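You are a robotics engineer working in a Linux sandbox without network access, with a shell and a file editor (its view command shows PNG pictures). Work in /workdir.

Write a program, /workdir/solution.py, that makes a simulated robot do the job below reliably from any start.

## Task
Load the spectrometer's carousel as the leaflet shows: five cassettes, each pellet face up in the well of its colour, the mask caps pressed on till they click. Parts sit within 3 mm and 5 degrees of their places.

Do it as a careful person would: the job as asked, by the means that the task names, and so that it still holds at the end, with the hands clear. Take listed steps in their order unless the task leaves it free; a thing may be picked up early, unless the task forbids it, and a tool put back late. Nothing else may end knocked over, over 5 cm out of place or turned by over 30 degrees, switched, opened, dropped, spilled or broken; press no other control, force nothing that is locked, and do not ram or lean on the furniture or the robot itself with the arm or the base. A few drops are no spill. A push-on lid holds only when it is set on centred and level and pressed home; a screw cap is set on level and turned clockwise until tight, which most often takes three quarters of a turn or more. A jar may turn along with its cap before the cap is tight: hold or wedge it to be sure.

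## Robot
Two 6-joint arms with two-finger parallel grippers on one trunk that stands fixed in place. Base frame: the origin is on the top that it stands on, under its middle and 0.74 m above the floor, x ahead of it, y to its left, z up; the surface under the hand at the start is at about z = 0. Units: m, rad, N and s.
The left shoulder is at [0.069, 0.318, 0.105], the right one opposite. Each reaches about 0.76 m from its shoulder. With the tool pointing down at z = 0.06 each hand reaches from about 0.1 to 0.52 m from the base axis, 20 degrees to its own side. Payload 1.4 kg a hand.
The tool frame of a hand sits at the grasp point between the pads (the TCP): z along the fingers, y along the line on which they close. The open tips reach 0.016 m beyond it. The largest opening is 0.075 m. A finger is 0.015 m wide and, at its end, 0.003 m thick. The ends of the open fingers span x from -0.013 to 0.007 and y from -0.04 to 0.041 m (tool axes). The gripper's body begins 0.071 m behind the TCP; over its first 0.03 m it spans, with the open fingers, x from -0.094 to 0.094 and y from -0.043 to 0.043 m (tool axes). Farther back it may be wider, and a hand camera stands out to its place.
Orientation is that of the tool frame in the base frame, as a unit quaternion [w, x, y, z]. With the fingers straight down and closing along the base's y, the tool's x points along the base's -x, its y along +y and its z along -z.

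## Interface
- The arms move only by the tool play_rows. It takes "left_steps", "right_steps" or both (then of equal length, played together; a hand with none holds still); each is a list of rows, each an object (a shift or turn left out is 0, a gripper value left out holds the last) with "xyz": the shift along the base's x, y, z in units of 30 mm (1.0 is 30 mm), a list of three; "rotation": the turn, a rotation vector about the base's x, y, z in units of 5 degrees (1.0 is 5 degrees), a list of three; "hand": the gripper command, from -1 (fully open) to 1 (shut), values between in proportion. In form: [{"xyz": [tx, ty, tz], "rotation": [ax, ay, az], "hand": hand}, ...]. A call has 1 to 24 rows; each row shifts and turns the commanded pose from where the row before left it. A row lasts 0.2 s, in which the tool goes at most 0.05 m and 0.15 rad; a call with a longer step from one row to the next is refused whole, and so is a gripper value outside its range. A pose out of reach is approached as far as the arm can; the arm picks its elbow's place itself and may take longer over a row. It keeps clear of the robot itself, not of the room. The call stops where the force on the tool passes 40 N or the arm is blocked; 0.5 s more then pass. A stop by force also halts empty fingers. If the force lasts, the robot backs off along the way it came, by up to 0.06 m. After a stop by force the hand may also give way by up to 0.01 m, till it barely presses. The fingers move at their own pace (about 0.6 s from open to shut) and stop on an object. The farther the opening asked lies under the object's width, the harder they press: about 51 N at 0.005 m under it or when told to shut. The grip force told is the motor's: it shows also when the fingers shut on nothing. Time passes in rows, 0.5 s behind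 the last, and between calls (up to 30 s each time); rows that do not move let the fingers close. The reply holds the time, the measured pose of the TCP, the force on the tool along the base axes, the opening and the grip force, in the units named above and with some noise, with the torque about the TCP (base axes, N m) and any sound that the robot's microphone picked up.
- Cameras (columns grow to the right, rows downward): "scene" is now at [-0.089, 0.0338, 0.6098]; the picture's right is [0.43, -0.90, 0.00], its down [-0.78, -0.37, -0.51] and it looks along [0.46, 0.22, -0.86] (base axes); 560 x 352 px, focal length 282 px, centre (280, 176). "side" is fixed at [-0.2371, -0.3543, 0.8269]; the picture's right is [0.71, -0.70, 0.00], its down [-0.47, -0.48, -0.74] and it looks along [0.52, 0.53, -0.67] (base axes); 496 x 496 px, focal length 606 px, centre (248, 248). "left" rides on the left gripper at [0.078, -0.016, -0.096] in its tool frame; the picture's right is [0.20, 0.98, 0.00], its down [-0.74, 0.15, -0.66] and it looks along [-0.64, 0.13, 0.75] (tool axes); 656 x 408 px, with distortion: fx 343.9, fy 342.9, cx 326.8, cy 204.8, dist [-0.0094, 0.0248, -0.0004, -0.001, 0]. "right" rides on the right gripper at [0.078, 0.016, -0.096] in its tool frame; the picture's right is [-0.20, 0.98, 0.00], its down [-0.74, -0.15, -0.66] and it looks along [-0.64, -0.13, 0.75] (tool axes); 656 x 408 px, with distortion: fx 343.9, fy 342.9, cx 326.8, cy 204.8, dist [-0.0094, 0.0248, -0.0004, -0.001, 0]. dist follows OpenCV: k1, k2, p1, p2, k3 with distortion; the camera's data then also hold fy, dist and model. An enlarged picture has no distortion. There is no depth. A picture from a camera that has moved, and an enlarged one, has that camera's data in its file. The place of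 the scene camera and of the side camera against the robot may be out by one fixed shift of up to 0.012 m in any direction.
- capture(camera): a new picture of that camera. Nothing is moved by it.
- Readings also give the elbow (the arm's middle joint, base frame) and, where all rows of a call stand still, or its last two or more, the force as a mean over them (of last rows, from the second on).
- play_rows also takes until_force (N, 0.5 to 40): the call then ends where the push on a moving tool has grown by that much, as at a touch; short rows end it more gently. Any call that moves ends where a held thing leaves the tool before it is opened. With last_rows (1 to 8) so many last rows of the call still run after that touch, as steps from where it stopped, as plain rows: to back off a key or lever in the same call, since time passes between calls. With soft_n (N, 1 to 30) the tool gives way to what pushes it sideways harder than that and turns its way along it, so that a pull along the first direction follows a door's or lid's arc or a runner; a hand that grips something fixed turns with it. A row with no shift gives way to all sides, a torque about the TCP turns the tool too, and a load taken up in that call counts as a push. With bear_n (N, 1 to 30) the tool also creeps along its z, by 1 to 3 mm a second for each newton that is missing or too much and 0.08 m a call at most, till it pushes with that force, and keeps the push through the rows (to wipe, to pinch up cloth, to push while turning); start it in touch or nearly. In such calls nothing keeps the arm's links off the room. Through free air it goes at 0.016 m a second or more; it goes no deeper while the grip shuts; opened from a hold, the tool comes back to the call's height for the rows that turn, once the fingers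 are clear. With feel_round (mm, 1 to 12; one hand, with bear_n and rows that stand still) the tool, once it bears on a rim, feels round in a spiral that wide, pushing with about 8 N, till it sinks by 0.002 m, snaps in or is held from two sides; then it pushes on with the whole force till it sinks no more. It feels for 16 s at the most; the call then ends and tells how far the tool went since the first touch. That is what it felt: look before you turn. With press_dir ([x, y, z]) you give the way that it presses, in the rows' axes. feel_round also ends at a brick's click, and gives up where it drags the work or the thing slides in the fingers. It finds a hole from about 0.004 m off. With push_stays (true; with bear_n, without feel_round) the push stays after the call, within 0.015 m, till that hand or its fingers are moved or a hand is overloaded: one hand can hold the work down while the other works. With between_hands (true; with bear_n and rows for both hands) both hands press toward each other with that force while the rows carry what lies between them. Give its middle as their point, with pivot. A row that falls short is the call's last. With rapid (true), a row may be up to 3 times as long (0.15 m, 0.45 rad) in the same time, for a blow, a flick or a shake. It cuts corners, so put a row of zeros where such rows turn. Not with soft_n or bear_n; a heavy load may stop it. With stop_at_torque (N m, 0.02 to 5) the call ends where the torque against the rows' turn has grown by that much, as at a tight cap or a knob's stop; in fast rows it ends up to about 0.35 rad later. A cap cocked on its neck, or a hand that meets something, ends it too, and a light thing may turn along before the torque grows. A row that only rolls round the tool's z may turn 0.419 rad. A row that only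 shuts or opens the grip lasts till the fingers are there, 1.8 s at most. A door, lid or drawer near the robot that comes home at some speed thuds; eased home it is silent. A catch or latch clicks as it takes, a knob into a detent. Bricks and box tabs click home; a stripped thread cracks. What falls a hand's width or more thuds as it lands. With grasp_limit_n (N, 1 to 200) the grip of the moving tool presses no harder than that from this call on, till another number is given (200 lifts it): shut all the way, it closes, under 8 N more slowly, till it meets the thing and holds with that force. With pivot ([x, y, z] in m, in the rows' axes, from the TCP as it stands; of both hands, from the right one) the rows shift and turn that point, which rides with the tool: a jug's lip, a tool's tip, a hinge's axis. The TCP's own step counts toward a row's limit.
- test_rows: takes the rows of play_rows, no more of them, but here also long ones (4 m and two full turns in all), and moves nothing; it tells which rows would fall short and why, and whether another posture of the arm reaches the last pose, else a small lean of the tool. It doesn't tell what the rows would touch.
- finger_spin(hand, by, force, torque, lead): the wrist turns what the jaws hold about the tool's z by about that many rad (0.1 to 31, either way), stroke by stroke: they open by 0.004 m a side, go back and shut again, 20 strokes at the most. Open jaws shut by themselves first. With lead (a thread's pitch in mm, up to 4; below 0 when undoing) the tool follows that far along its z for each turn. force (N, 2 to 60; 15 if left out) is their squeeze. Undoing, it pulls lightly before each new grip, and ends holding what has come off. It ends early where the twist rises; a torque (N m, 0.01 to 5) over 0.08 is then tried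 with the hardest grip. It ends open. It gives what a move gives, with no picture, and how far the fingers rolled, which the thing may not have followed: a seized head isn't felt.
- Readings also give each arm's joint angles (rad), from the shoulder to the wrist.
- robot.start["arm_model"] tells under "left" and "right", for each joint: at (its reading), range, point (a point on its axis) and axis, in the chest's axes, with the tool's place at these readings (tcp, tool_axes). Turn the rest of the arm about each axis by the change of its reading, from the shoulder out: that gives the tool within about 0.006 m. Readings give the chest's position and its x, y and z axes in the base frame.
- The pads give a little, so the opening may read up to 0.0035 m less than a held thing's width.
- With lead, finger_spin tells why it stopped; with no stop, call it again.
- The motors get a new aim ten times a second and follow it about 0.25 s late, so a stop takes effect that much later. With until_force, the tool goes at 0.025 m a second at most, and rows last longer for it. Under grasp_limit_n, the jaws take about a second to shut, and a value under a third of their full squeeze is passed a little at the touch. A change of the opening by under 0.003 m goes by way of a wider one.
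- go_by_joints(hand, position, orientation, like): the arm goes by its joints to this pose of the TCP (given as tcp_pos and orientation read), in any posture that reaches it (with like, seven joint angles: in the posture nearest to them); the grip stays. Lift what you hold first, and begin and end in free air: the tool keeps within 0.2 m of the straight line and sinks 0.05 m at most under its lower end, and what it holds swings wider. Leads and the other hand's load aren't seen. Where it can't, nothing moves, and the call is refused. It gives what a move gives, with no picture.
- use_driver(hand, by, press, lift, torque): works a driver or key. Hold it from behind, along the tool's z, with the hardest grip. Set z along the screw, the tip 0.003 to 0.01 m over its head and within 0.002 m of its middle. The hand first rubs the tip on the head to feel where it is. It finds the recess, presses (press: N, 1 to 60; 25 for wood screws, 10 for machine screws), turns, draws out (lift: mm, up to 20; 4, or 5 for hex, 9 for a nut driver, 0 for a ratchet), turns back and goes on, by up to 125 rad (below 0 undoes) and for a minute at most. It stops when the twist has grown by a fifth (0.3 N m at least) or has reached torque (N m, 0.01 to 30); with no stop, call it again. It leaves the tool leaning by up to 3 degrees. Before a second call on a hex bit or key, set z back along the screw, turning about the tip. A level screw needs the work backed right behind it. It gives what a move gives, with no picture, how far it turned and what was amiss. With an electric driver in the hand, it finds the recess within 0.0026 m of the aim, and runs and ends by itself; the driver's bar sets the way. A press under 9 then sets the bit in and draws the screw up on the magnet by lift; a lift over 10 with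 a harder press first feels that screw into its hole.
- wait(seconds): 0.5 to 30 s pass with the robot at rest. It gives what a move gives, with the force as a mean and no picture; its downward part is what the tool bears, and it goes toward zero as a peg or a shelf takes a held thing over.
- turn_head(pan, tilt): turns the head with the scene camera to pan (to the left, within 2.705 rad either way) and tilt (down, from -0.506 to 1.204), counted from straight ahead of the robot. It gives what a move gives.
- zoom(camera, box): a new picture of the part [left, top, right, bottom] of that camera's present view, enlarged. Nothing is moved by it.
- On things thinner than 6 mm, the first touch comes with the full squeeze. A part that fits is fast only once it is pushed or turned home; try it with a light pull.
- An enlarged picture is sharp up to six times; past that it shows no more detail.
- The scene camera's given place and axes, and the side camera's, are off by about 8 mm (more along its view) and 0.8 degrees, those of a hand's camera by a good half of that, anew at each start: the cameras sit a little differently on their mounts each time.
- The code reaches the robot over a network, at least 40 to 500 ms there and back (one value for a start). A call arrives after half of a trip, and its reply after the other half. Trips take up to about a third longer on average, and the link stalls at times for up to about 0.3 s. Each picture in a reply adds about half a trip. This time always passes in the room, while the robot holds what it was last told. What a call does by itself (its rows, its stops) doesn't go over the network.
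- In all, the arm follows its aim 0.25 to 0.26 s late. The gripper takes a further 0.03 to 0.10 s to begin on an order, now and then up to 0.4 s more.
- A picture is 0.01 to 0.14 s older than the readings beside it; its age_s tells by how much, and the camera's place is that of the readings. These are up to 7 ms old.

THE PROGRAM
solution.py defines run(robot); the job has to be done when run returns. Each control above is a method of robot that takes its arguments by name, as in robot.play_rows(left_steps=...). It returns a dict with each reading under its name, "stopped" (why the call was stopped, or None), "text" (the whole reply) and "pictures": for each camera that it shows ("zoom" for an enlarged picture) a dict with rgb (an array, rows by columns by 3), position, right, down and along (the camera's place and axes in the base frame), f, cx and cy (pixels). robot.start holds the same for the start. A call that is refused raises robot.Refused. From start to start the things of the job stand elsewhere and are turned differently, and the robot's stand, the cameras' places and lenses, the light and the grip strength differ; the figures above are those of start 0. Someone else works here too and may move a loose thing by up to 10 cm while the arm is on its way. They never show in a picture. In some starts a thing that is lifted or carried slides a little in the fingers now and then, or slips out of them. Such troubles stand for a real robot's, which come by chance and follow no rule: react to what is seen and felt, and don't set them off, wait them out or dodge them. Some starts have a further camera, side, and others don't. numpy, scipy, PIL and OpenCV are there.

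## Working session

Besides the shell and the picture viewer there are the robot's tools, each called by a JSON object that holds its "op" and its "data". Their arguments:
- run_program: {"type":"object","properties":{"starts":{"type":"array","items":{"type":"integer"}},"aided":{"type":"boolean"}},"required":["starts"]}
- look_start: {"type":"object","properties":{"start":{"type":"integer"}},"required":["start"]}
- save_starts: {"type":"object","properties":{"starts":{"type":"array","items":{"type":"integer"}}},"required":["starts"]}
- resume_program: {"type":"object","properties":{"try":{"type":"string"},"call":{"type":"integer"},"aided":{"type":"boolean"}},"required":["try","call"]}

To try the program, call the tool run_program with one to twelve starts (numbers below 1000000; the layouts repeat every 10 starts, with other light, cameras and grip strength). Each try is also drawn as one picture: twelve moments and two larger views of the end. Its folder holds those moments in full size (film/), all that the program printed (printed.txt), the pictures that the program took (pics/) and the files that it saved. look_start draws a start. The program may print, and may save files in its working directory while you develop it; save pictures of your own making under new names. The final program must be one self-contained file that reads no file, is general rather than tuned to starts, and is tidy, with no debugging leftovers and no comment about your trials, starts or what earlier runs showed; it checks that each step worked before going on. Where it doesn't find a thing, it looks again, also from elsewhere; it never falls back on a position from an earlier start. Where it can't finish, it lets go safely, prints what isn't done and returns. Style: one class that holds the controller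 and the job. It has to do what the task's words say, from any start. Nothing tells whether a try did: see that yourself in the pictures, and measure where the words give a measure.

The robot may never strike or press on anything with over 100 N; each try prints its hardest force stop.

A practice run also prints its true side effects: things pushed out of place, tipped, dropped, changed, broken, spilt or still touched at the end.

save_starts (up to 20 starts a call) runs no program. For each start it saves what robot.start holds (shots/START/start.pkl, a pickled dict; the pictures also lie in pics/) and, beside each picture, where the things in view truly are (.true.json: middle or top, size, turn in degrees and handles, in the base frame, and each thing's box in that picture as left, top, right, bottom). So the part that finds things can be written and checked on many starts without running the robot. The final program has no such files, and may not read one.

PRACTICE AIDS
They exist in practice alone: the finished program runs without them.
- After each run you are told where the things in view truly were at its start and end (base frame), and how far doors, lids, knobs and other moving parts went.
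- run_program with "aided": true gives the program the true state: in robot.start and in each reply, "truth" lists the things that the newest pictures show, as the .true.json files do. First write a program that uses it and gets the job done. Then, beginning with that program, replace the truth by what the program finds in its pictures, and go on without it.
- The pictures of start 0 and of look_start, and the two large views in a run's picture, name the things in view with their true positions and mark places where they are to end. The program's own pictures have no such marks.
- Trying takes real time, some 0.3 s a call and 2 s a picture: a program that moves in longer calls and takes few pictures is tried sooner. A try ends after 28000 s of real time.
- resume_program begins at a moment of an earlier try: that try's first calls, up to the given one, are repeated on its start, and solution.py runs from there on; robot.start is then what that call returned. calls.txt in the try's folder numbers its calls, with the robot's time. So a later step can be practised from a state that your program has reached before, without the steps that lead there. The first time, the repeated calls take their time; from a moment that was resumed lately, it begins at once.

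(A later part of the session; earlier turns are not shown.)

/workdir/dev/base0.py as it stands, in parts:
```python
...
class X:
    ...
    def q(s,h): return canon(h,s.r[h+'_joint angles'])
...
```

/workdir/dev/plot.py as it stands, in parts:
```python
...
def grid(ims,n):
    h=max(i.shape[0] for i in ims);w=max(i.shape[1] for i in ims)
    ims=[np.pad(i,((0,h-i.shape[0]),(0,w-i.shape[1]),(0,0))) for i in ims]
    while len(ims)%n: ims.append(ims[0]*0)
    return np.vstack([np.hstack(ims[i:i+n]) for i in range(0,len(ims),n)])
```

View /workdir/s.png

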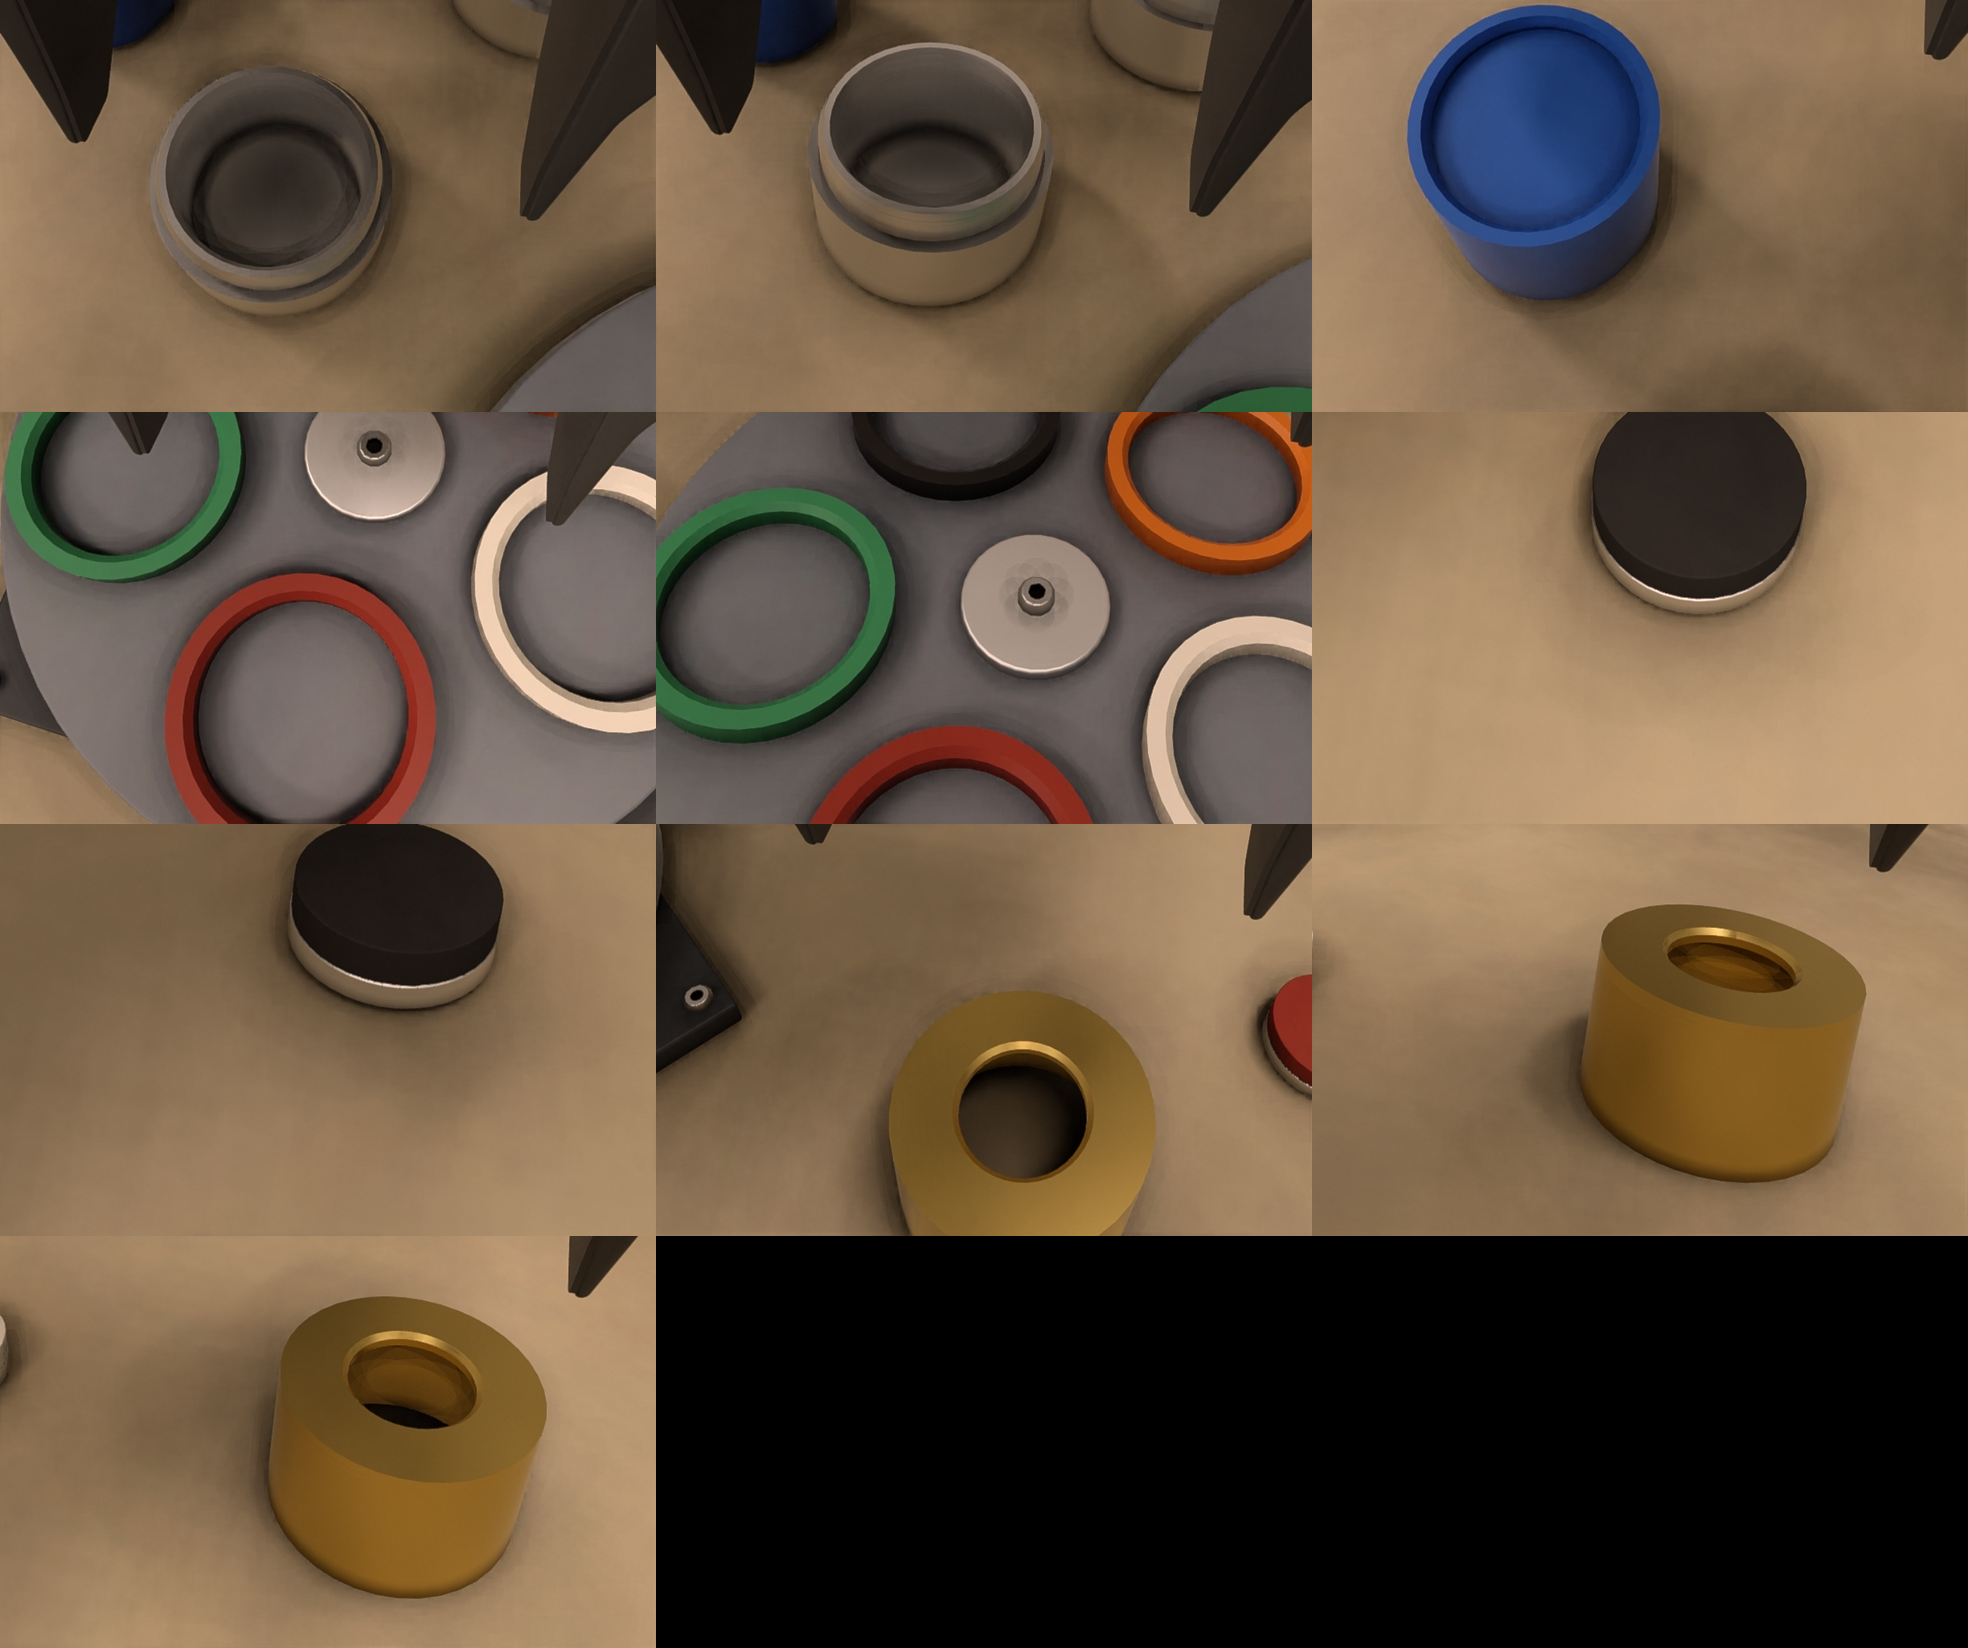

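```bash
cd /workdir; cat > dev/ba.py <<'EOF'
import numpy as np, cv2, pickle, json, sys
from scipy.spatial.transform import Rotation as Rot
from scipy.optimize import least_squares
sys.path.insert(0,'/workdir/dev')
from plot import grid
np.set_printoptions(precision=2,suppress=True,linewidth=180)
# dims in mm
D=dict(b_ro=22.7,b_ri=20.8,b_h=32,b_R=26,b_sh=22,b_lo=2, s_R=19.5,s_h=39.4,s_ri=17.7,s_lo=2, p_r=15.8,p_h=11,p_R=16,p_cup=4,p_lo=1,
  c_R=27.5,c_h=31,c_ho=14.5,c_hi=13.3,c_hz=29.8,c_lo=1, w_R=33,w_c=29.5,w_r=27,w_h=25,w_cz=22.5,w_f=18,pcd=65,d_R=105,h_R=20,h_z=21,cx=325,cy=305,yaw=0)
def shape(k,D):
    g=lambda *n:[D[i] for i in n]
    if k=='body':
        ro,ri,h,R,sh,lo=g('b_ro','b_ri','b_h','b_R','b_sh','b_lo')
        return [(ro,h),(ri,h),(R,sh),(R,lo)],[(R,lo,sh)],[(0,0),(R-lo,0),(R,lo),(R,sh),(23.2,sh),(23.6,h-4),(ro,h),(ri,h),(20.2,h-3),(20.2,3),(0,3)]
    if k=='sup':
        R,h,ri,lo=g('s_R','s_h','s_ri','s_lo')
        return [(R,h),(ri,h),(R,lo)],[(R,lo,h)],[(0,0),(R-lo,0),(R,lo),(R,h),(ri,h),(ri-1,h-3),(0,h-3)]
    if k=='pel':
        r,h,R,cup,lo=g('p_r','p_h','p_R','p_cup','p_lo')
        return [(r,h),(r,cup),(R,lo)],[(r,cup,h)],[(0,0),(R-lo,0),(R,lo),(r,cup),(r,h),(0,h)]
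    if k=='cap':
        R,h,ho,hi,hz,lo=g('c_R','c_h','c_ho','c_hi','c_hz','c_lo')
        return [(R,h),(ho,h),(hi,hz),(R,lo)],[(R,lo,h)],[(24,0),(R-lo,0),(R,lo),(R,h),(ho,h),(hi,hz),(hi,hz-.2),(24,hz-.2)]
    if k=='ring':
        R,c,r,h,cz,f=g('w_R','w_c','w_r','w_h','w_cz','w_f')
        return [(R,h),(c,h),(r,cz),(r,f),(R,f)],[],[(r,f),(R,f),(R,h),(c,h),(r,cz)]
    if k=='disc':
        R,f=g('d_R','w_f'); return [(R,f)],[],[(0,0),(1,0),(0,1)]
    if k=='hub':
        R,f=g('h_R','h_z'); return [(R,f)],[],[(0,0),(1,0),(0,1)]
class View:
    def __init__(s,pic):
        s.pic=pic; s.R=np.array([pic['right'],pic['down'],pic['along']]).T; s.R=Rot.from_matrix(s.R).as_matrix(); s.p=np.array(pic['position'])*1e3
        s.R0,s.p0=s.R.copy(),s.p.copy()
        lab=cv2.cvtColor(pic['rgb'].astype(np.float32)/255,cv2.COLOR_RGB2Lab)*np.float32([1,1,1])
        s.im=cv2.GaussianBlur(lab,(0,0),.7); s.h,s.w=lab.shape[:2]
        gx=cv2.Sobel(cv2.GaussianBlur(lab,(0,0),1.5),-1,1,0)/8; gy=cv2.Sobel(cv2.GaussianBlur(lab,(0,0),1.5),-1,0,1)/8
        s.J=np.dstack([(gx*gx).sum(2),(gx*gy).sum(2),(gy*gy).sum(2)])
        s.mask=np.zeros((s.h,s.w),np.uint8)
    def proj(s,P,R=None,p=None):
        R=s.R if R is None else R; p=s.p if p is None else p
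        c=(P-p)@R; x,y=c[...,0]/c[...,2],c[...,1]/c[...,2]; pic=s.pic
        if 'dist' in pic:
            k1,k2,p1,p2,k3=pic['dist']; r2=np.minimum(x*x+y*y,2); d=1+k1*r2+k2*r2*r2
            x,y=x*d+2*p1*x*y+p2*(r2+2*x*x),y*d+p1*(r2+2*y*y)+2*p2*x*y
        return np.stack([pic['cx']+OFF+pic['f']*x,pic['cy']+OFF+pic.get('fy',pic['f'])*y],-1)
OFF=-.5
def objs(D,things):
    O=list(things)
    for i in range(5):
        a=D['yaw']/100+i*2*np.pi/5; O.append(('ring',np.array([D['cx']+D['pcd']*np.cos(a),D['cy']+D['pcd']*np.sin(a),0])))
    return O+[('disc',np.array([D['cx'],D['cy'],0])),('hub',np.array([D['cx'],D['cy'],0]))]
N=48
def pts(k,c,D,cam):
    E,S,_=shape(k,D); n=N*(3 if k=='disc' else 1); a=np.arange(n)*2*np.pi/n; u=np.stack([np.cos(a),np.sin(a),0*a],1); t=np.stack([-np.sin(a),np.cos(a),0*a],1)
    P=[c+u*r+[0,0,z] for r,z in E]; T=[t]*len(E); I=[np.full(n,i) for i in range(len(E))]
    d=cam-c; b=np.arctan2(d[1],d[0])
    for r,z0,z1 in S:
        for sg in (-1,1):
            e=b+sg*np.arccos(min(1,r/np.hypot(d[0],d[1]))); zz=np.linspace(z0+1,z1-1,8)
            P.append(c+np.stack([r*np.cos(e)+0*zz,r*np.sin(e)+0*zz,zz],1)); T.append(np.tile([0,0,1.],(8,1))); I.append(np.full(8,9))
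    return np.vstack(P),np.vstack(T),np.concatenate(I)
def visible(v,P,O,D,me):
    d=v.p-P; L=np.linalg.norm(d,axis=1); d=d/L[:,None]; ok=np.ones(len(P),bool)
    for j,(k,c) in enumerate(O):
        if k in('disc','hub'): continue
        prof=np.array(shape(k,D)[2]); m=np.zeros((450,400),np.uint8); cv2.fillPoly(m,[np.int32(prof*10)],1)
        if j==me: m=cv2.erode(m,np.ones((5,5),np.uint8)); t=np.arange(1,80,1.)[None]
        else: t=np.maximum(((c+[0,0,15]-P)*d).sum(1)[:,None]+np.arange(-45,45,1.5),1); m=cv2.dilate(m,np.ones((15,15),np.uint8))
        Q=P[:,None]+d[:,None]*t[...,None]-c; r=np.hypot(Q[...,0],Q[...,1])*10; z=Q[...,2]*10
        ins=(r<399)&(z>=0)&(z<449); ok&=~(m[np.clip(z,0,449).astype(int),np.clip(r,0,399).astype(int)]*ins).any(1)
    return ok
def fingers(v,e):
    h=e['cam']; R=Rot.from_quat(np.roll(e['r'][h+'_orientation'],-1)).as_matrix(); p=np.array(e['r'][h+'_tcp_pos'])*1e3; o=e['r'][h+'_opening']*500
    for sg in(-1,1):
        F=np.array([[11,o-4,20],[-15,o-4,20],[11,o+7,20],[-15,o+7,20],[11,o-4,-65],[11,o+34,-55],[-100,o-4,-60],[-100,o+30,-60]])*[1,sg,1]
        cv2.fillConvexPoly(v.mask,cv2.convexHull(np.int32(v.proj(p+F@R.T,v.R0,v.p0))),1)
    F=np.array([[5,y,-62] for y in(-60,60)]+[[-100,y,-62] for y in(-60,60)]+[[5,y,-80] for y in(-60,60)])
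    cv2.fillConvexPoly(v.mask,cv2.convexHull(np.int32(v.proj(p+F@R.T,v.R0,v.p0))),1)
def samples(v,O,D,margin=3):
    out=[]
    for j,(k,c) in enumerate(O):
        cc=(c-v.p)@v.R
        if cc[2]<30 or np.linalg.norm(cc)>v.far: continue
        P,T,I=pts(k,c,D,v.p); u=v.proj(P); ok=(u[:,0]>margin)&(u[:,0]<v.w-margin)&(u[:,1]>margin)&(u[:,1]<v.h-margin)&(((P-v.p)@v.R)[:,2]>20)
        if not ok.any(): continue
        ok&=visible(v,P,O,D,j); ui=np.int32(np.clip(u,0,[v.w-1,v.h-1])); ok&=v.mask[ui[:,1],ui[:,0]]==0
        t=v.proj(P+T*.1)-u; n=np.stack([-t[:,1],t[:,0]],1); n/=np.linalg.norm(n,axis=1)[:,None]+1e-12
        if ok.sum()>5: out.append((j,np.nonzero(ok)[0],u[ok],n[ok],I[ok]))
    return out
def coarse(v,O,D,rad):
    S=samples(v,O,D); 
    if not S: return
    u=np.vstack([s[2] for s in S]); n=np.vstack([s[3] for s in S]); P=np.vstack([pts(*O[s[0]],D,v.p)[0][s[1]] for s in S])
    st=max(1,len(u)//400); u,n,P=u[::st],n[::st],P[::st]
    def sc(X):
        out=[]
        for w in X:
            R=v.R@Rot.from_rotvec(w[:3]).as_matrix(); q=v.proj(P,R,v.p+v.R@w[3:]); ok=(q[:,0]>0)&(q[:,0]<v.w-1)&(q[:,1]>0)&(q[:,1]<v.h-1)
            qi=np.int32(np.clip(q+.5,0,[v.w-1,v.h-1])); J=v.J[qi[:,1],qi[:,0]]
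            g=np.sqrt(np.maximum(J[:,0]*n[:,0]**2+2*J[:,1]*n[:,0]*n[:,1]+J[:,2]*n[:,1]**2,0)); gt=np.sqrt(np.maximum(J[:,0]+J[:,2]-g*g,0))
            out.append((ok*(v.mask[qi[:,1],qi[:,0]]==0)*np.tanh(np.maximum(g-2*gt,0)/1.5)).sum())
        return np.array(out)
    rng=np.random.default_rng(0); s=np.array([.04,.04,.03,5,5,5])*rad; X=rng.normal(size=(3000,6))*s
    for it in range(14):
        f=sc(X); B=X[np.argsort(-f)[:30]]; s=s*.75
        X=np.vstack([B,B[rng.integers(0,30,600)]+rng.normal(size=(600,6))*s*.4*rng.random((600,1))])
    w=B[0]; v.p=v.p+v.R@w[3:]; v.R=v.R@Rot.from_rotvec(w[:3]).as_matrix()
def match(v,O,D,w):
    out=[]
    for j,idx,u,n,I in samples(v,O,D):
        t=np.arange(-w-1,w+1.01,.5); q=(u[:,None]+n[:,None]*t[:,None]).astype(np.float32)
        pr=cv2.remap(v.im,q[...,0],q[...,1],cv2.INTER_LINEAR,borderMode=cv2.BORDER_REPLICATE); g=np.linalg.norm(pr[:,2:]-pr[:,:-2],axis=2); t=t[1:-1]
        pk=(g[:,1:-1]>=g[:,2:])&(g[:,1:-1]>g[:,:-2]); s=np.where(pk,np.sqrt(g[:,1:-1])*np.exp(-.5*(t[1:-1]/(w*.6))**2),0); k=s.argmax(1)+1; i=np.arange(len(k))
        a,b,c=g[i,k-1],g[i,k],g[i,k+1]; d=t[k]+.25*(a-c)/np.minimum(a-2*b+c,-1e-6); ok=(s.max(1)>0)&(b>.8)
        out.append((j,idx[ok],(u+n*d[:,None])[ok],n[ok],np.minimum(b[ok]/4,1)**.5,I[ok]))
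    return out
def resid(v,M,O,D,R,p):
    return np.concatenate([((v.proj(pts(*O[j],D,p)[0][idx],R,p)-q)*n).sum(1)*w for j,idx,q,n,w,I in M]) if M else np.zeros(0)
def refine(v,O,D,ws):
    for w in ws:
        M=match(v,O,D,w)
        f=lambda x:np.concatenate([resid(v,M,O,D,v.R@Rot.from_rotvec(x[:3]/200).as_matrix(),v.p+x[3:]),x*.2])
        x=least_squares(f,np.zeros(6),loss='cauchy',f_scale=w/3,max_nfev=8).x
        v.R=v.R@Rot.from_rotvec(x[:3]/200).as_matrix(); v.p=v.p+x[3:]
def draw(v,O,D,k=2):
    im=cv2.resize(np.ascontiguousarray(v.pic['rgb'][:,:,::-1]),None,fx=k,fy=k,interpolation=cv2.INTER_CUBIC)
    for j,idx,u,n,I in samples(v,O,D):
        for a in u: cv2.circle(im,(int((a[0]+.5)*k),int((a[1]+.5)*k)),1,(0,255,255),-1)
    return im
def things0():
    K={'cassette body':'body','pellet support':'sup','mask cap':'cap'}
    return [(K.get(t['name'],'pel'),np.array([t['centre'][0]*1e3,t['centre'][1]*1e3,0])) for t in json.load(open('/workdir/shots/0/pics/000_side.true.json'))['things']]
EOF
cat > dev/ba1.py <<'EOF'
from ba import *
import glob
T=things0()
# carousel from scene / side zooms
V=[]
for f in ['001','005','006','007','008','009']:
    pic=json.load(open(f'/workdir/runs/002_start0/pics/{f}_zoom.json')); pic['rgb']=cv2.imread(f'/workdir/runs/002_start0/pics/{f}_zoom.png')[:,:,::-1].copy()
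    V.append(View(pic)); V[-1].far=2000
def back(v,u,z):
    d=v.R@[(u[0]-v.pic['cx'])/v.pic['f'],(u[1]-v.pic['cy'])/v.pic['f'],1]; return v.p+d*(z-v.p[2])/d[2]
v=V[1]
for n,u in dict(green=(139,177),black=(265,137),orange=(361,202),white=(293,289),red=(150,272),hub=(242,218),gp=(389,345),op=(401,132),cL=(17,244),cR=(470,242),cB=(232,410)).items(): print(n,back(v,u,11 if n[1]=='p' else 8 if n[0]=='c' else 25))
EOF
cd dev; python3 ba1.py
```

```text
green [295.73 385.94  25.  ]
black [374.6  360.05  25.  ]
orange [375.12 276.14  25.  ]
white [296.61 250.97  25.  ]
red [247.87 318.46  25.  ]
hub [315.57 315.35  25.  ]
gp [313.9  191.28  11.  ]
op [449.27 316.09  11.  ]
cL [217.37 406.31   8.  ]
cR [409.46 218.95   8.  ]
cB [220.84 218.89   8.  ]
```

```bash
cd /workdir/dev; cat > ba2.py <<'EOF'
from ba import *
T=things0()
D.update(cx=317.5,cy=303,yaw=100*np.radians(180.5),pcd=70,d_R=110,w_R=34,w_c=30.5,w_r=28)
L=pickle.load(open('/workdir/runs/004_start0/log.pkl','rb'))+pickle.load(open('/workdir/runs/006_start0/log.pkl','rb'))
V=[]
for i,e in enumerate(L):
    v=View(e['pic']); v.far=420; v.e=e; fingers(v,e); O=objs(D,T)
    if e['tag'].endswith('z'):
        v.R,v.p=V[-1].R.copy(),V[-1].p.copy(); refine(v,O,D,[8,5,3]); v.parent=i-1
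    else:
        coarse(v,O,D,1); refine(v,O,D,[5,3,2]); v.parent=i
    V.append(v)
    print(i,e['tag'],v.p-v.p0,np.degrees(Rot.from_matrix(v.R@v.R0.T).as_rotvec()))
pickle.dump((V,D,T),open('ba.pkl','wb'))
cv2.imwrite('/workdir/m.png',grid([draw(v,objs(D,T),D,1) for v in [V[i] for i in (0,1,3,5,8,10,12,15,19,21,23,27)]],3))
EOF
time python3 ba2.py
```

```text
0 cal [3.69 0.62 1.38] [-2.4   2.58  1.85]
1 cal [9.58 0.82 4.56] [-2.    2.96  3.15]
2 cal [2.46 3.2  0.43] [-3.01  3.2   1.04]
3 cal [12.73  3.34 -0.56] [-1.99  3.32  2.4 ]
4 cal [ 7.06  4.02 -5.58] [-2.31  4.4   0.91]
5 cal [12.04 -6.23  2.04] [-3.54  1.33  2.05]
6 cal [10.81 -3.71 -3.33] [-3.71  0.91  1.46]
7 cal [ 7.19 -4.51  3.43] [-4.11  1.67  1.63]
8 cal [ 8.22 -5.35  2.2 ] [-5.05 -1.5   1.13]
9 cal [ 7.96 -7.37 -1.47] [-4.84  0.18  0.4 ]
10 cal [11.91 -4.45  4.51] [-3.58  0.37  2.57]
11 cal [4.82 6.58 2.87] [2.2  3.84 2.31]
12 cal [6.31 7.13 2.33] [1.32 3.48 2.34]
13 cal [ 5.35 11.04  2.78] [2.84 3.15 2.21]
14 cal [ 2.71  6.77 -0.28] [1.53 4.34 1.28]
15 cal [4.88 3.7  4.12] [-0.1   4.26  1.89]
16 body [ 9.47 -3.64  3.32] [-3.14  0.46  2.77]
17 bodyz [12.18 -3.66  5.54] [-3.4   1.3   3.39]
18 body [12.57 -3.41 -2.59] [-3.4   1.04  2.45]
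19 bodyz [10.17 -2.26 -3.58] [-3.63  0.3   2.01]
20 sup [13.2  -4.55  4.8 ] [-4.37  0.73  2.11]
21 supz [12.89 -4.36  5.9 ] [-4.59  0.56  2.2 ]
22 ring [7.96 1.12 5.27] [-2.2   2.77  2.62]
23 ringz [12.23 -6.71  1.99] [0.17 3.82 2.66]
24 ring [ 1.64  2.71 -0.61] [-2.94  2.9   0.88]
25 ring [  2.07   1.23 -11.86] [-2.01  2.73 -0.93]
26 ring [-0.29  4.18  0.03] [-3.07  2.56  0.96]
27 ringz [-0.87 -4.55 -3.75] [-1.18  2.07  1.69]
28 pel [ 6.6  11.81  1.33] [1.11 5.12 1.33]
29 pelz [6.84 9.96 2.94] [ 2.72  4.37 -0.5 ]
30 pel [9.12 8.15 2.51] [1.82 6.36 0.71]
31 pelz [12.49  2.12 16.33] [6.65 8.2  0.21]
32 cap [ 4.76 10.65  1.13] [1.49 4.55 1.75]
33 capz [4.54 8.85 1.77] [2.07 4.52 1.96]
34 cap [ 0.28 12.14 -2.31] [3.3  4.35 1.09]
35 capz [ 0.28 12.14 -2.31] [3.3  4.35 1.09]
36 cap [2.33 7.21 5.1 ] [3.58 5.43 2.77]
37 capz [4.06 7.74 4.06] [3.01 5.83 3.  ]
real	2m49.679s
user	2m48.201s
sys	0m1.583s
```

View /workdir/m.png

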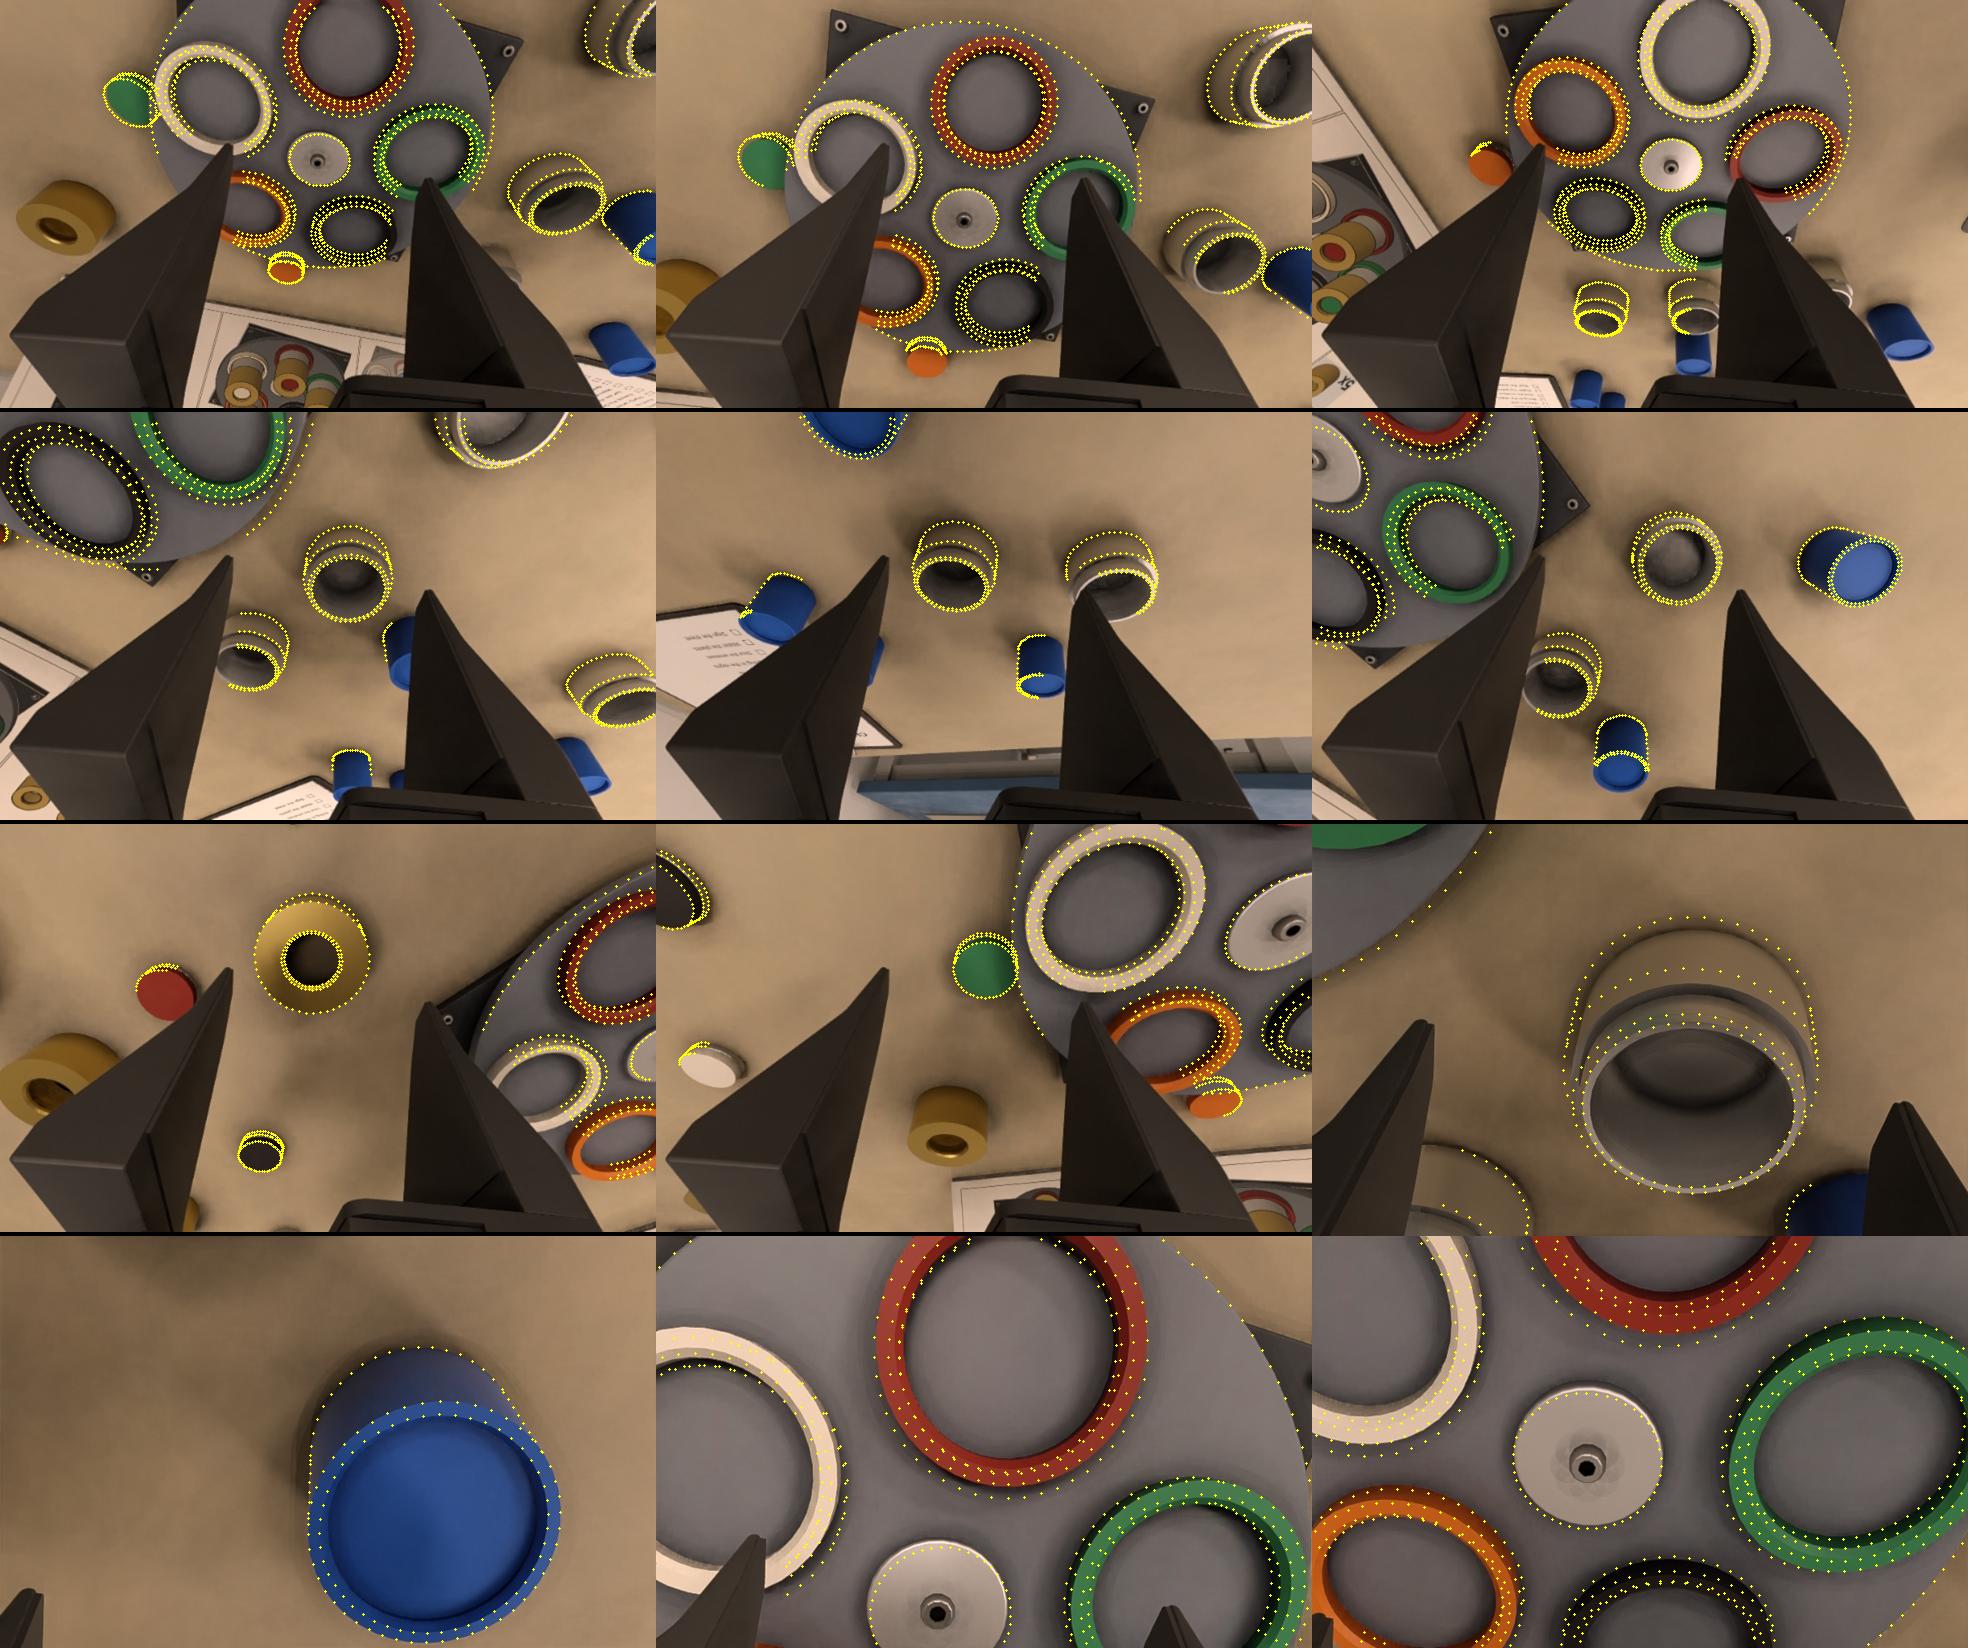

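```bash
cd /workdir/dev; cat > ba3.py <<'EOF'
from ba import *
import scipy.sparse as sp
V,D,T=pickle.load(open(sys.argv[1],'rb'))
if sys.argv[1]=='ba.pkl':
    D.update(b_sh=23.5,b_lo=3,w_R=33,w_c=29.5,w_r=27,pcd=68.5,d_R=108,w_h=25,w_cz=22.5,h_z=20.5,h_R=19.7)
    V=[v for i,v in enumerate(V)]
    for i in (25,34,35,36,37,30,31): V[i].far=0
    for v in V:
        v.R,v.p=V[v.parent].R.copy(),V[v.parent].p.copy()
T0=things0(); keys=list(D); par=sorted({v.parent for v in V})
def BA(w):
    global T
    O=objs(D,T); M=[match(v,O,D,w*(v.pic['f']/344)**.5) for v in V]
    x0=np.array([D[k] for k in keys]); nk=len(keys); nt=2*len(T)
    def un(x):
        DD=dict(zip(keys,x0+x[:nk])); TT=[(k,c+[*x[nk+2*i:nk+2*i+2],0]) for i,(k,c) in enumerate(T)]
        C={p:(V[p].R@Rot.from_rotvec(x[nk+nt+6*i:][:3]/200).as_matrix(),V[p].p+x[nk+nt+6*i+3:][:3]) for i,p in enumerate(par)}
        return DD,TT,C
    def f(x):
        DD,TT,C=un(x); O=objs(DD,TT)
        return np.concatenate([resid(v,m,O,DD,*C[v.parent]) for v,m in zip(V,M)]+[x*.3]+[np.concatenate([(a[1]-b[1])[:2] for a,b in zip(TT,T0)])*4])
    n=nk+nt+6*len(par); x=np.zeros(n)
    owner=np.concatenate([np.full(len(mm[1]),par.index(v.parent)) for v,m in zip(V,M) for mm in m]); ob=np.concatenate([np.full(len(mm[1]),mm[0]) for v,m in zip(V,M) for mm in m]); m=len(owner)
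    r=f(x); J=np.zeros((len(r),n))
    for k in range(nk): e=x.copy(); e[k]+=.01; J[:,k]=(f(e)-r)/.01
    for k in range(2):
        e=x.copy(); e[nk+k:nk+nt:2]+=.01; d=(f(e)-r)/.01; s=np.nonzero(ob<len(T))[0]; J[s,nk+2*ob[s]+k]=d[s]
    for k in range(6):
        e=x.copy(); e[nk+nt+k::6]+=.01; d=(f(e)-r)/.01; J[np.arange(m),nk+nt+6*owner+k]=d[:m]
    J[m:m+n]=np.eye(n)*.3; J[m+n:]=0; J[m+n:,nk:nk+nt]=np.eye(nt)*4
    J=sp.csr_matrix(J)
    for it in range(10):
        e=r+J@x; W=1/(1+(e/(w/4))**2); W[m:]=1; JW=J.multiply(W[:,None]).tocsr(); x=np.linalg.solve((JW.T@J).toarray(),-JW.T@r)
    DD,T,C=un(x); D.update(DD)
    for v in V: v.R,v.p=C[v.parent]
    print(w,'med',np.median(abs(f(x)[:m])).round(3),m,flush=True)
for w in eval(sys.argv[2]): BA(w)
print({k:round(float(v),2) for k,v in D.items()}); print(np.array([(a[1]-b[1])[:2] for a,b in zip(T,T0)]).T)
pickle.dump((V,D,T),open('ba2.pkl','wb'))
cv2.imwrite('/workdir/m.png',grid([draw(v,objs(D,T),D,1) for v in [V[i] for i in (1,3,15,17,19,21,23,27,29,33,24,14)]],3))
EOF
time python3 ba3.py ba.pkl "[6,6,5,5,4,4,3,3,3,2,2,2]"
```

```text
6 med 1.258 20264
6 med 0.891 20413
5 med 0.606 20054
5 med 0.508 19768
4 med 0.34 19591
4 med 0.295 20155
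3 med 0.275 20049
3 med 0.267 20148
3 med 0.266 20140
2 med 0.235 19649
2 med 0.232 19589
2 med 0.229 19548
{'b_ro': 20.82, 'b_ri': 20.82, 'b_h': 30.87, 'b_R': 25.89, 'b_sh': 22.9, 'b_lo': -2.58, 's_R': 19.43, 's_h': 37.74, 's_ri': 17.44, 's_lo': 1.38, 'p_r': 15.69, 'p_h': 9.31, 'p_R': 15.71, 'p_cup': 3.87, 'p_lo': 3.91, 'c_R': 27.25, 'c_h': 30.58, 'c_ho': 14.56, 'c_hi': 13.24, 'c_hz': 28.87, 'c_lo': -0.55, 'w_R': 33.03, 'w_c': 26.5, 'w_r': 26.54, 'w_h': 26.52, 'w_cz': 26.35, 'w_f': 20.55, 'pcd': 70.12, 'd_R': 107.8, 'h_R': 19.81, 'h_z': 23.97, 'cx': 315.18, 'cy': 299.95, 'yaw': 314.16}
[[ 0.33 -0.3  -0.18  0.21  0.17  0.15  0.2  -0.22  0.33  0.1  -0.12  0.1  -0.17 -0.32  0.07 -0.35]
 [-0.31  0.16  0.36  0.18  0.03  0.33 -0.13  0.07 -0.44  0.19  0.    0.11 -0.05 -0.07 -0.29 -0.14]]
real	2m59.886s
user	2m54.077s
sys	0m2.870s
```

View /workdir/m.png

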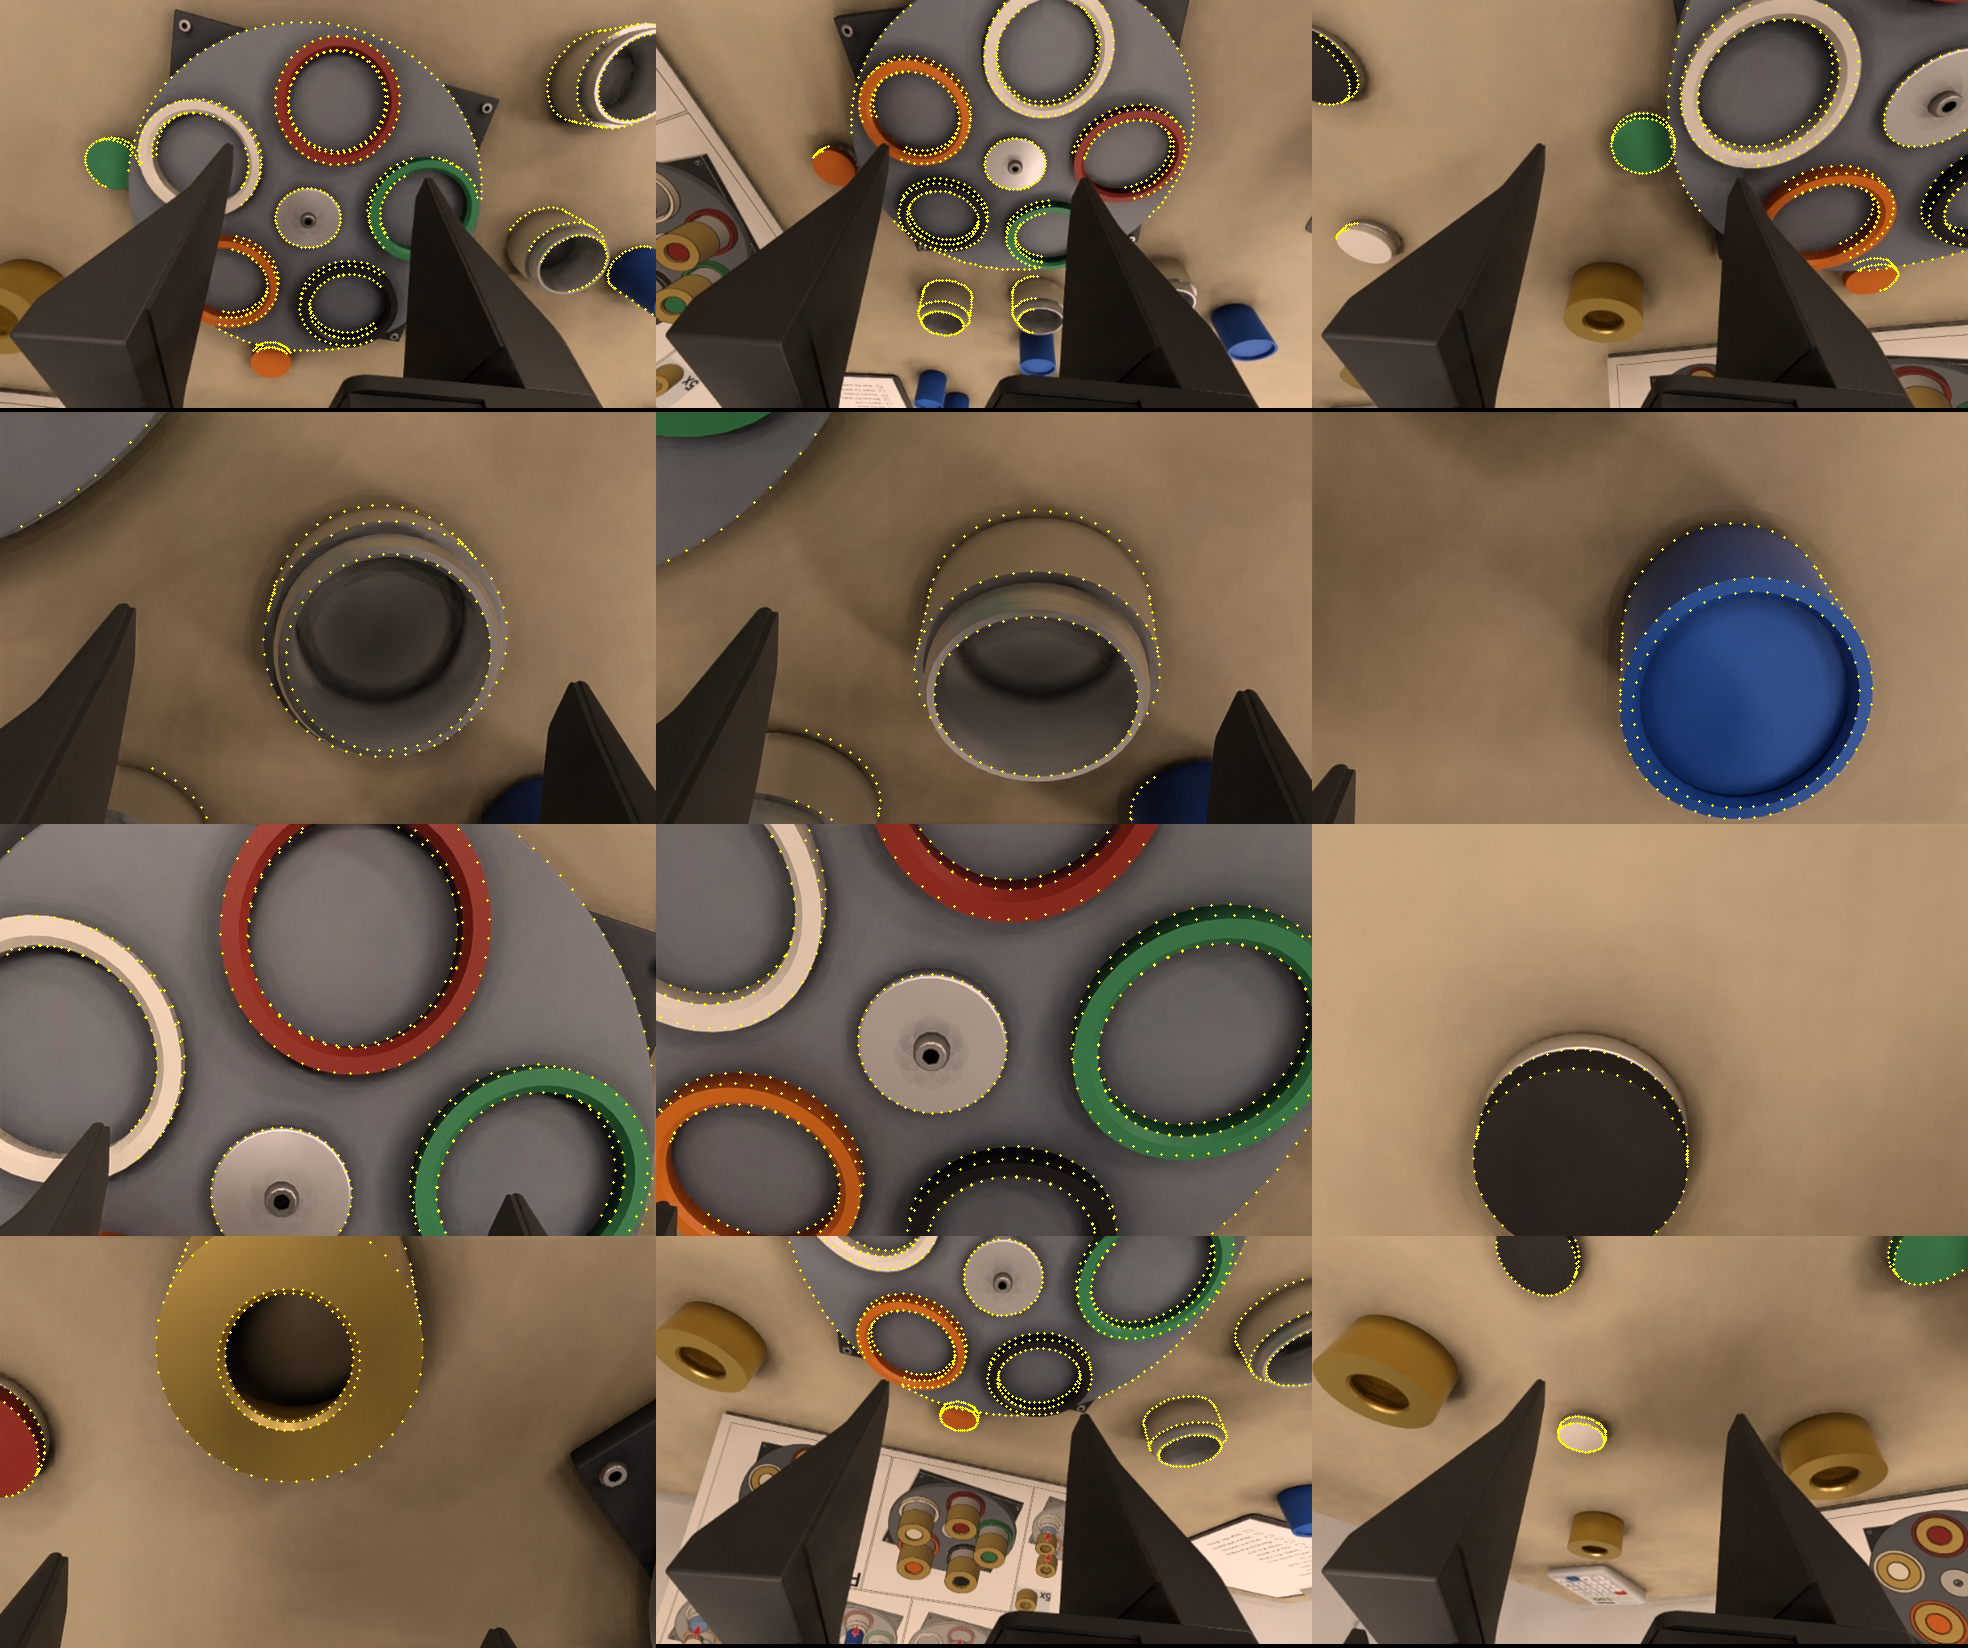

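```bash
cd /workdir/dev; python3 - <<'EOF'
from ba import *
V,D,T=pickle.load(open('ba2.pkl','rb'))
dz=1.2
for k in 'b_h b_sh s_h s_lo p_h p_cup w_h w_f h_z c_h c_hz'.split(): D[k]+=dz
D.update(b_h=32,b_ro=22.6,b_lo=2.5,b_sh=24,p_lo=1.2,p_R=16,w_c=29,w_cz=26.5,c_lo=1.5,c_h=31,c_hz=29.5)
for v in V: v.p=v.p+[0,0,dz]
pickle.dump((V,D,T),open('ba2i.pkl','wb'))
EOF
sed -i 's/w\*(v.pic\[.f.\]\/344)\*\*.5/w*(v.pic["f"]\/344)**.25/; s/J\[m:m+n\]=np.eye(n)\*.3;/J[m:m+n]=np.eye(n)*.3; J[m+2,2]=1000;/' ba3.py; sed -i 's/cv2.imwrite.*/cv2.imwrite("\/workdir\/m.png",grid([draw(v,objs(D,T),D,2)[a:a+500,b:b+650] for v,a,b in [(V[19],150,430),(V[27],150,660),(V[29],300,250),(V[23],0,400),(V[21],200,500),(V[33],50,250)]],3))/' ba3.py; python3 ba3.py ba2i.pkl "[2,2,2,1.5,1.5,1.5,1.5]"
```

```text
2 med 0.208 18344
2 med 0.2 19069
2 med 0.196 19040
1.5 med 0.186 18663
1.5 med 0.183 18634
1.5 med 0.185 18639
1.5 med 0.182 18627
{'b_ro': 22.54, 'b_ri': 20.83, 'b_h': 32.0, 'b_R': 25.94, 'b_sh': 24.16, 'b_lo': 2.0, 's_R': 19.44, 's_h': 39.0, 's_ri': 17.44, 's_lo': 2.62, 'p_r': 15.71, 'p_h': 10.68, 'p_R': 15.8, 'p_cup': 5.38, 'p_lo': 0.4, 'c_R': 27.28, 'c_h': 31.78, 'c_ho': 14.58, 'c_hi': 13.19, 'c_hz': 29.71, 'c_lo': 0.76, 'w_R': 33.0, 'w_c': 28.52, 'w_r': 26.52, 'w_h': 29.88, 'w_cz': 27.73, 'w_f': 21.95, 'pcd': 70.07, 'd_R': 107.74, 'h_R': 19.8, 'h_z': 25.34, 'cx': 315.19, 'cy': 299.95, 'yaw': 314.16}
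[[ 0.29 -0.32 -0.2   0.17  0.14  0.29  0.18 -0.27  0.22  0.19 -0.07  0.07 -0.13 -0.29  0.06 -0.33]
 [-0.24  0.14  0.37  0.16 -0.04  0.21 -0.13  0.11 -0.45  0.29  0.02  0.17 -0.08 -0.14 -0.22 -0.17]]
```

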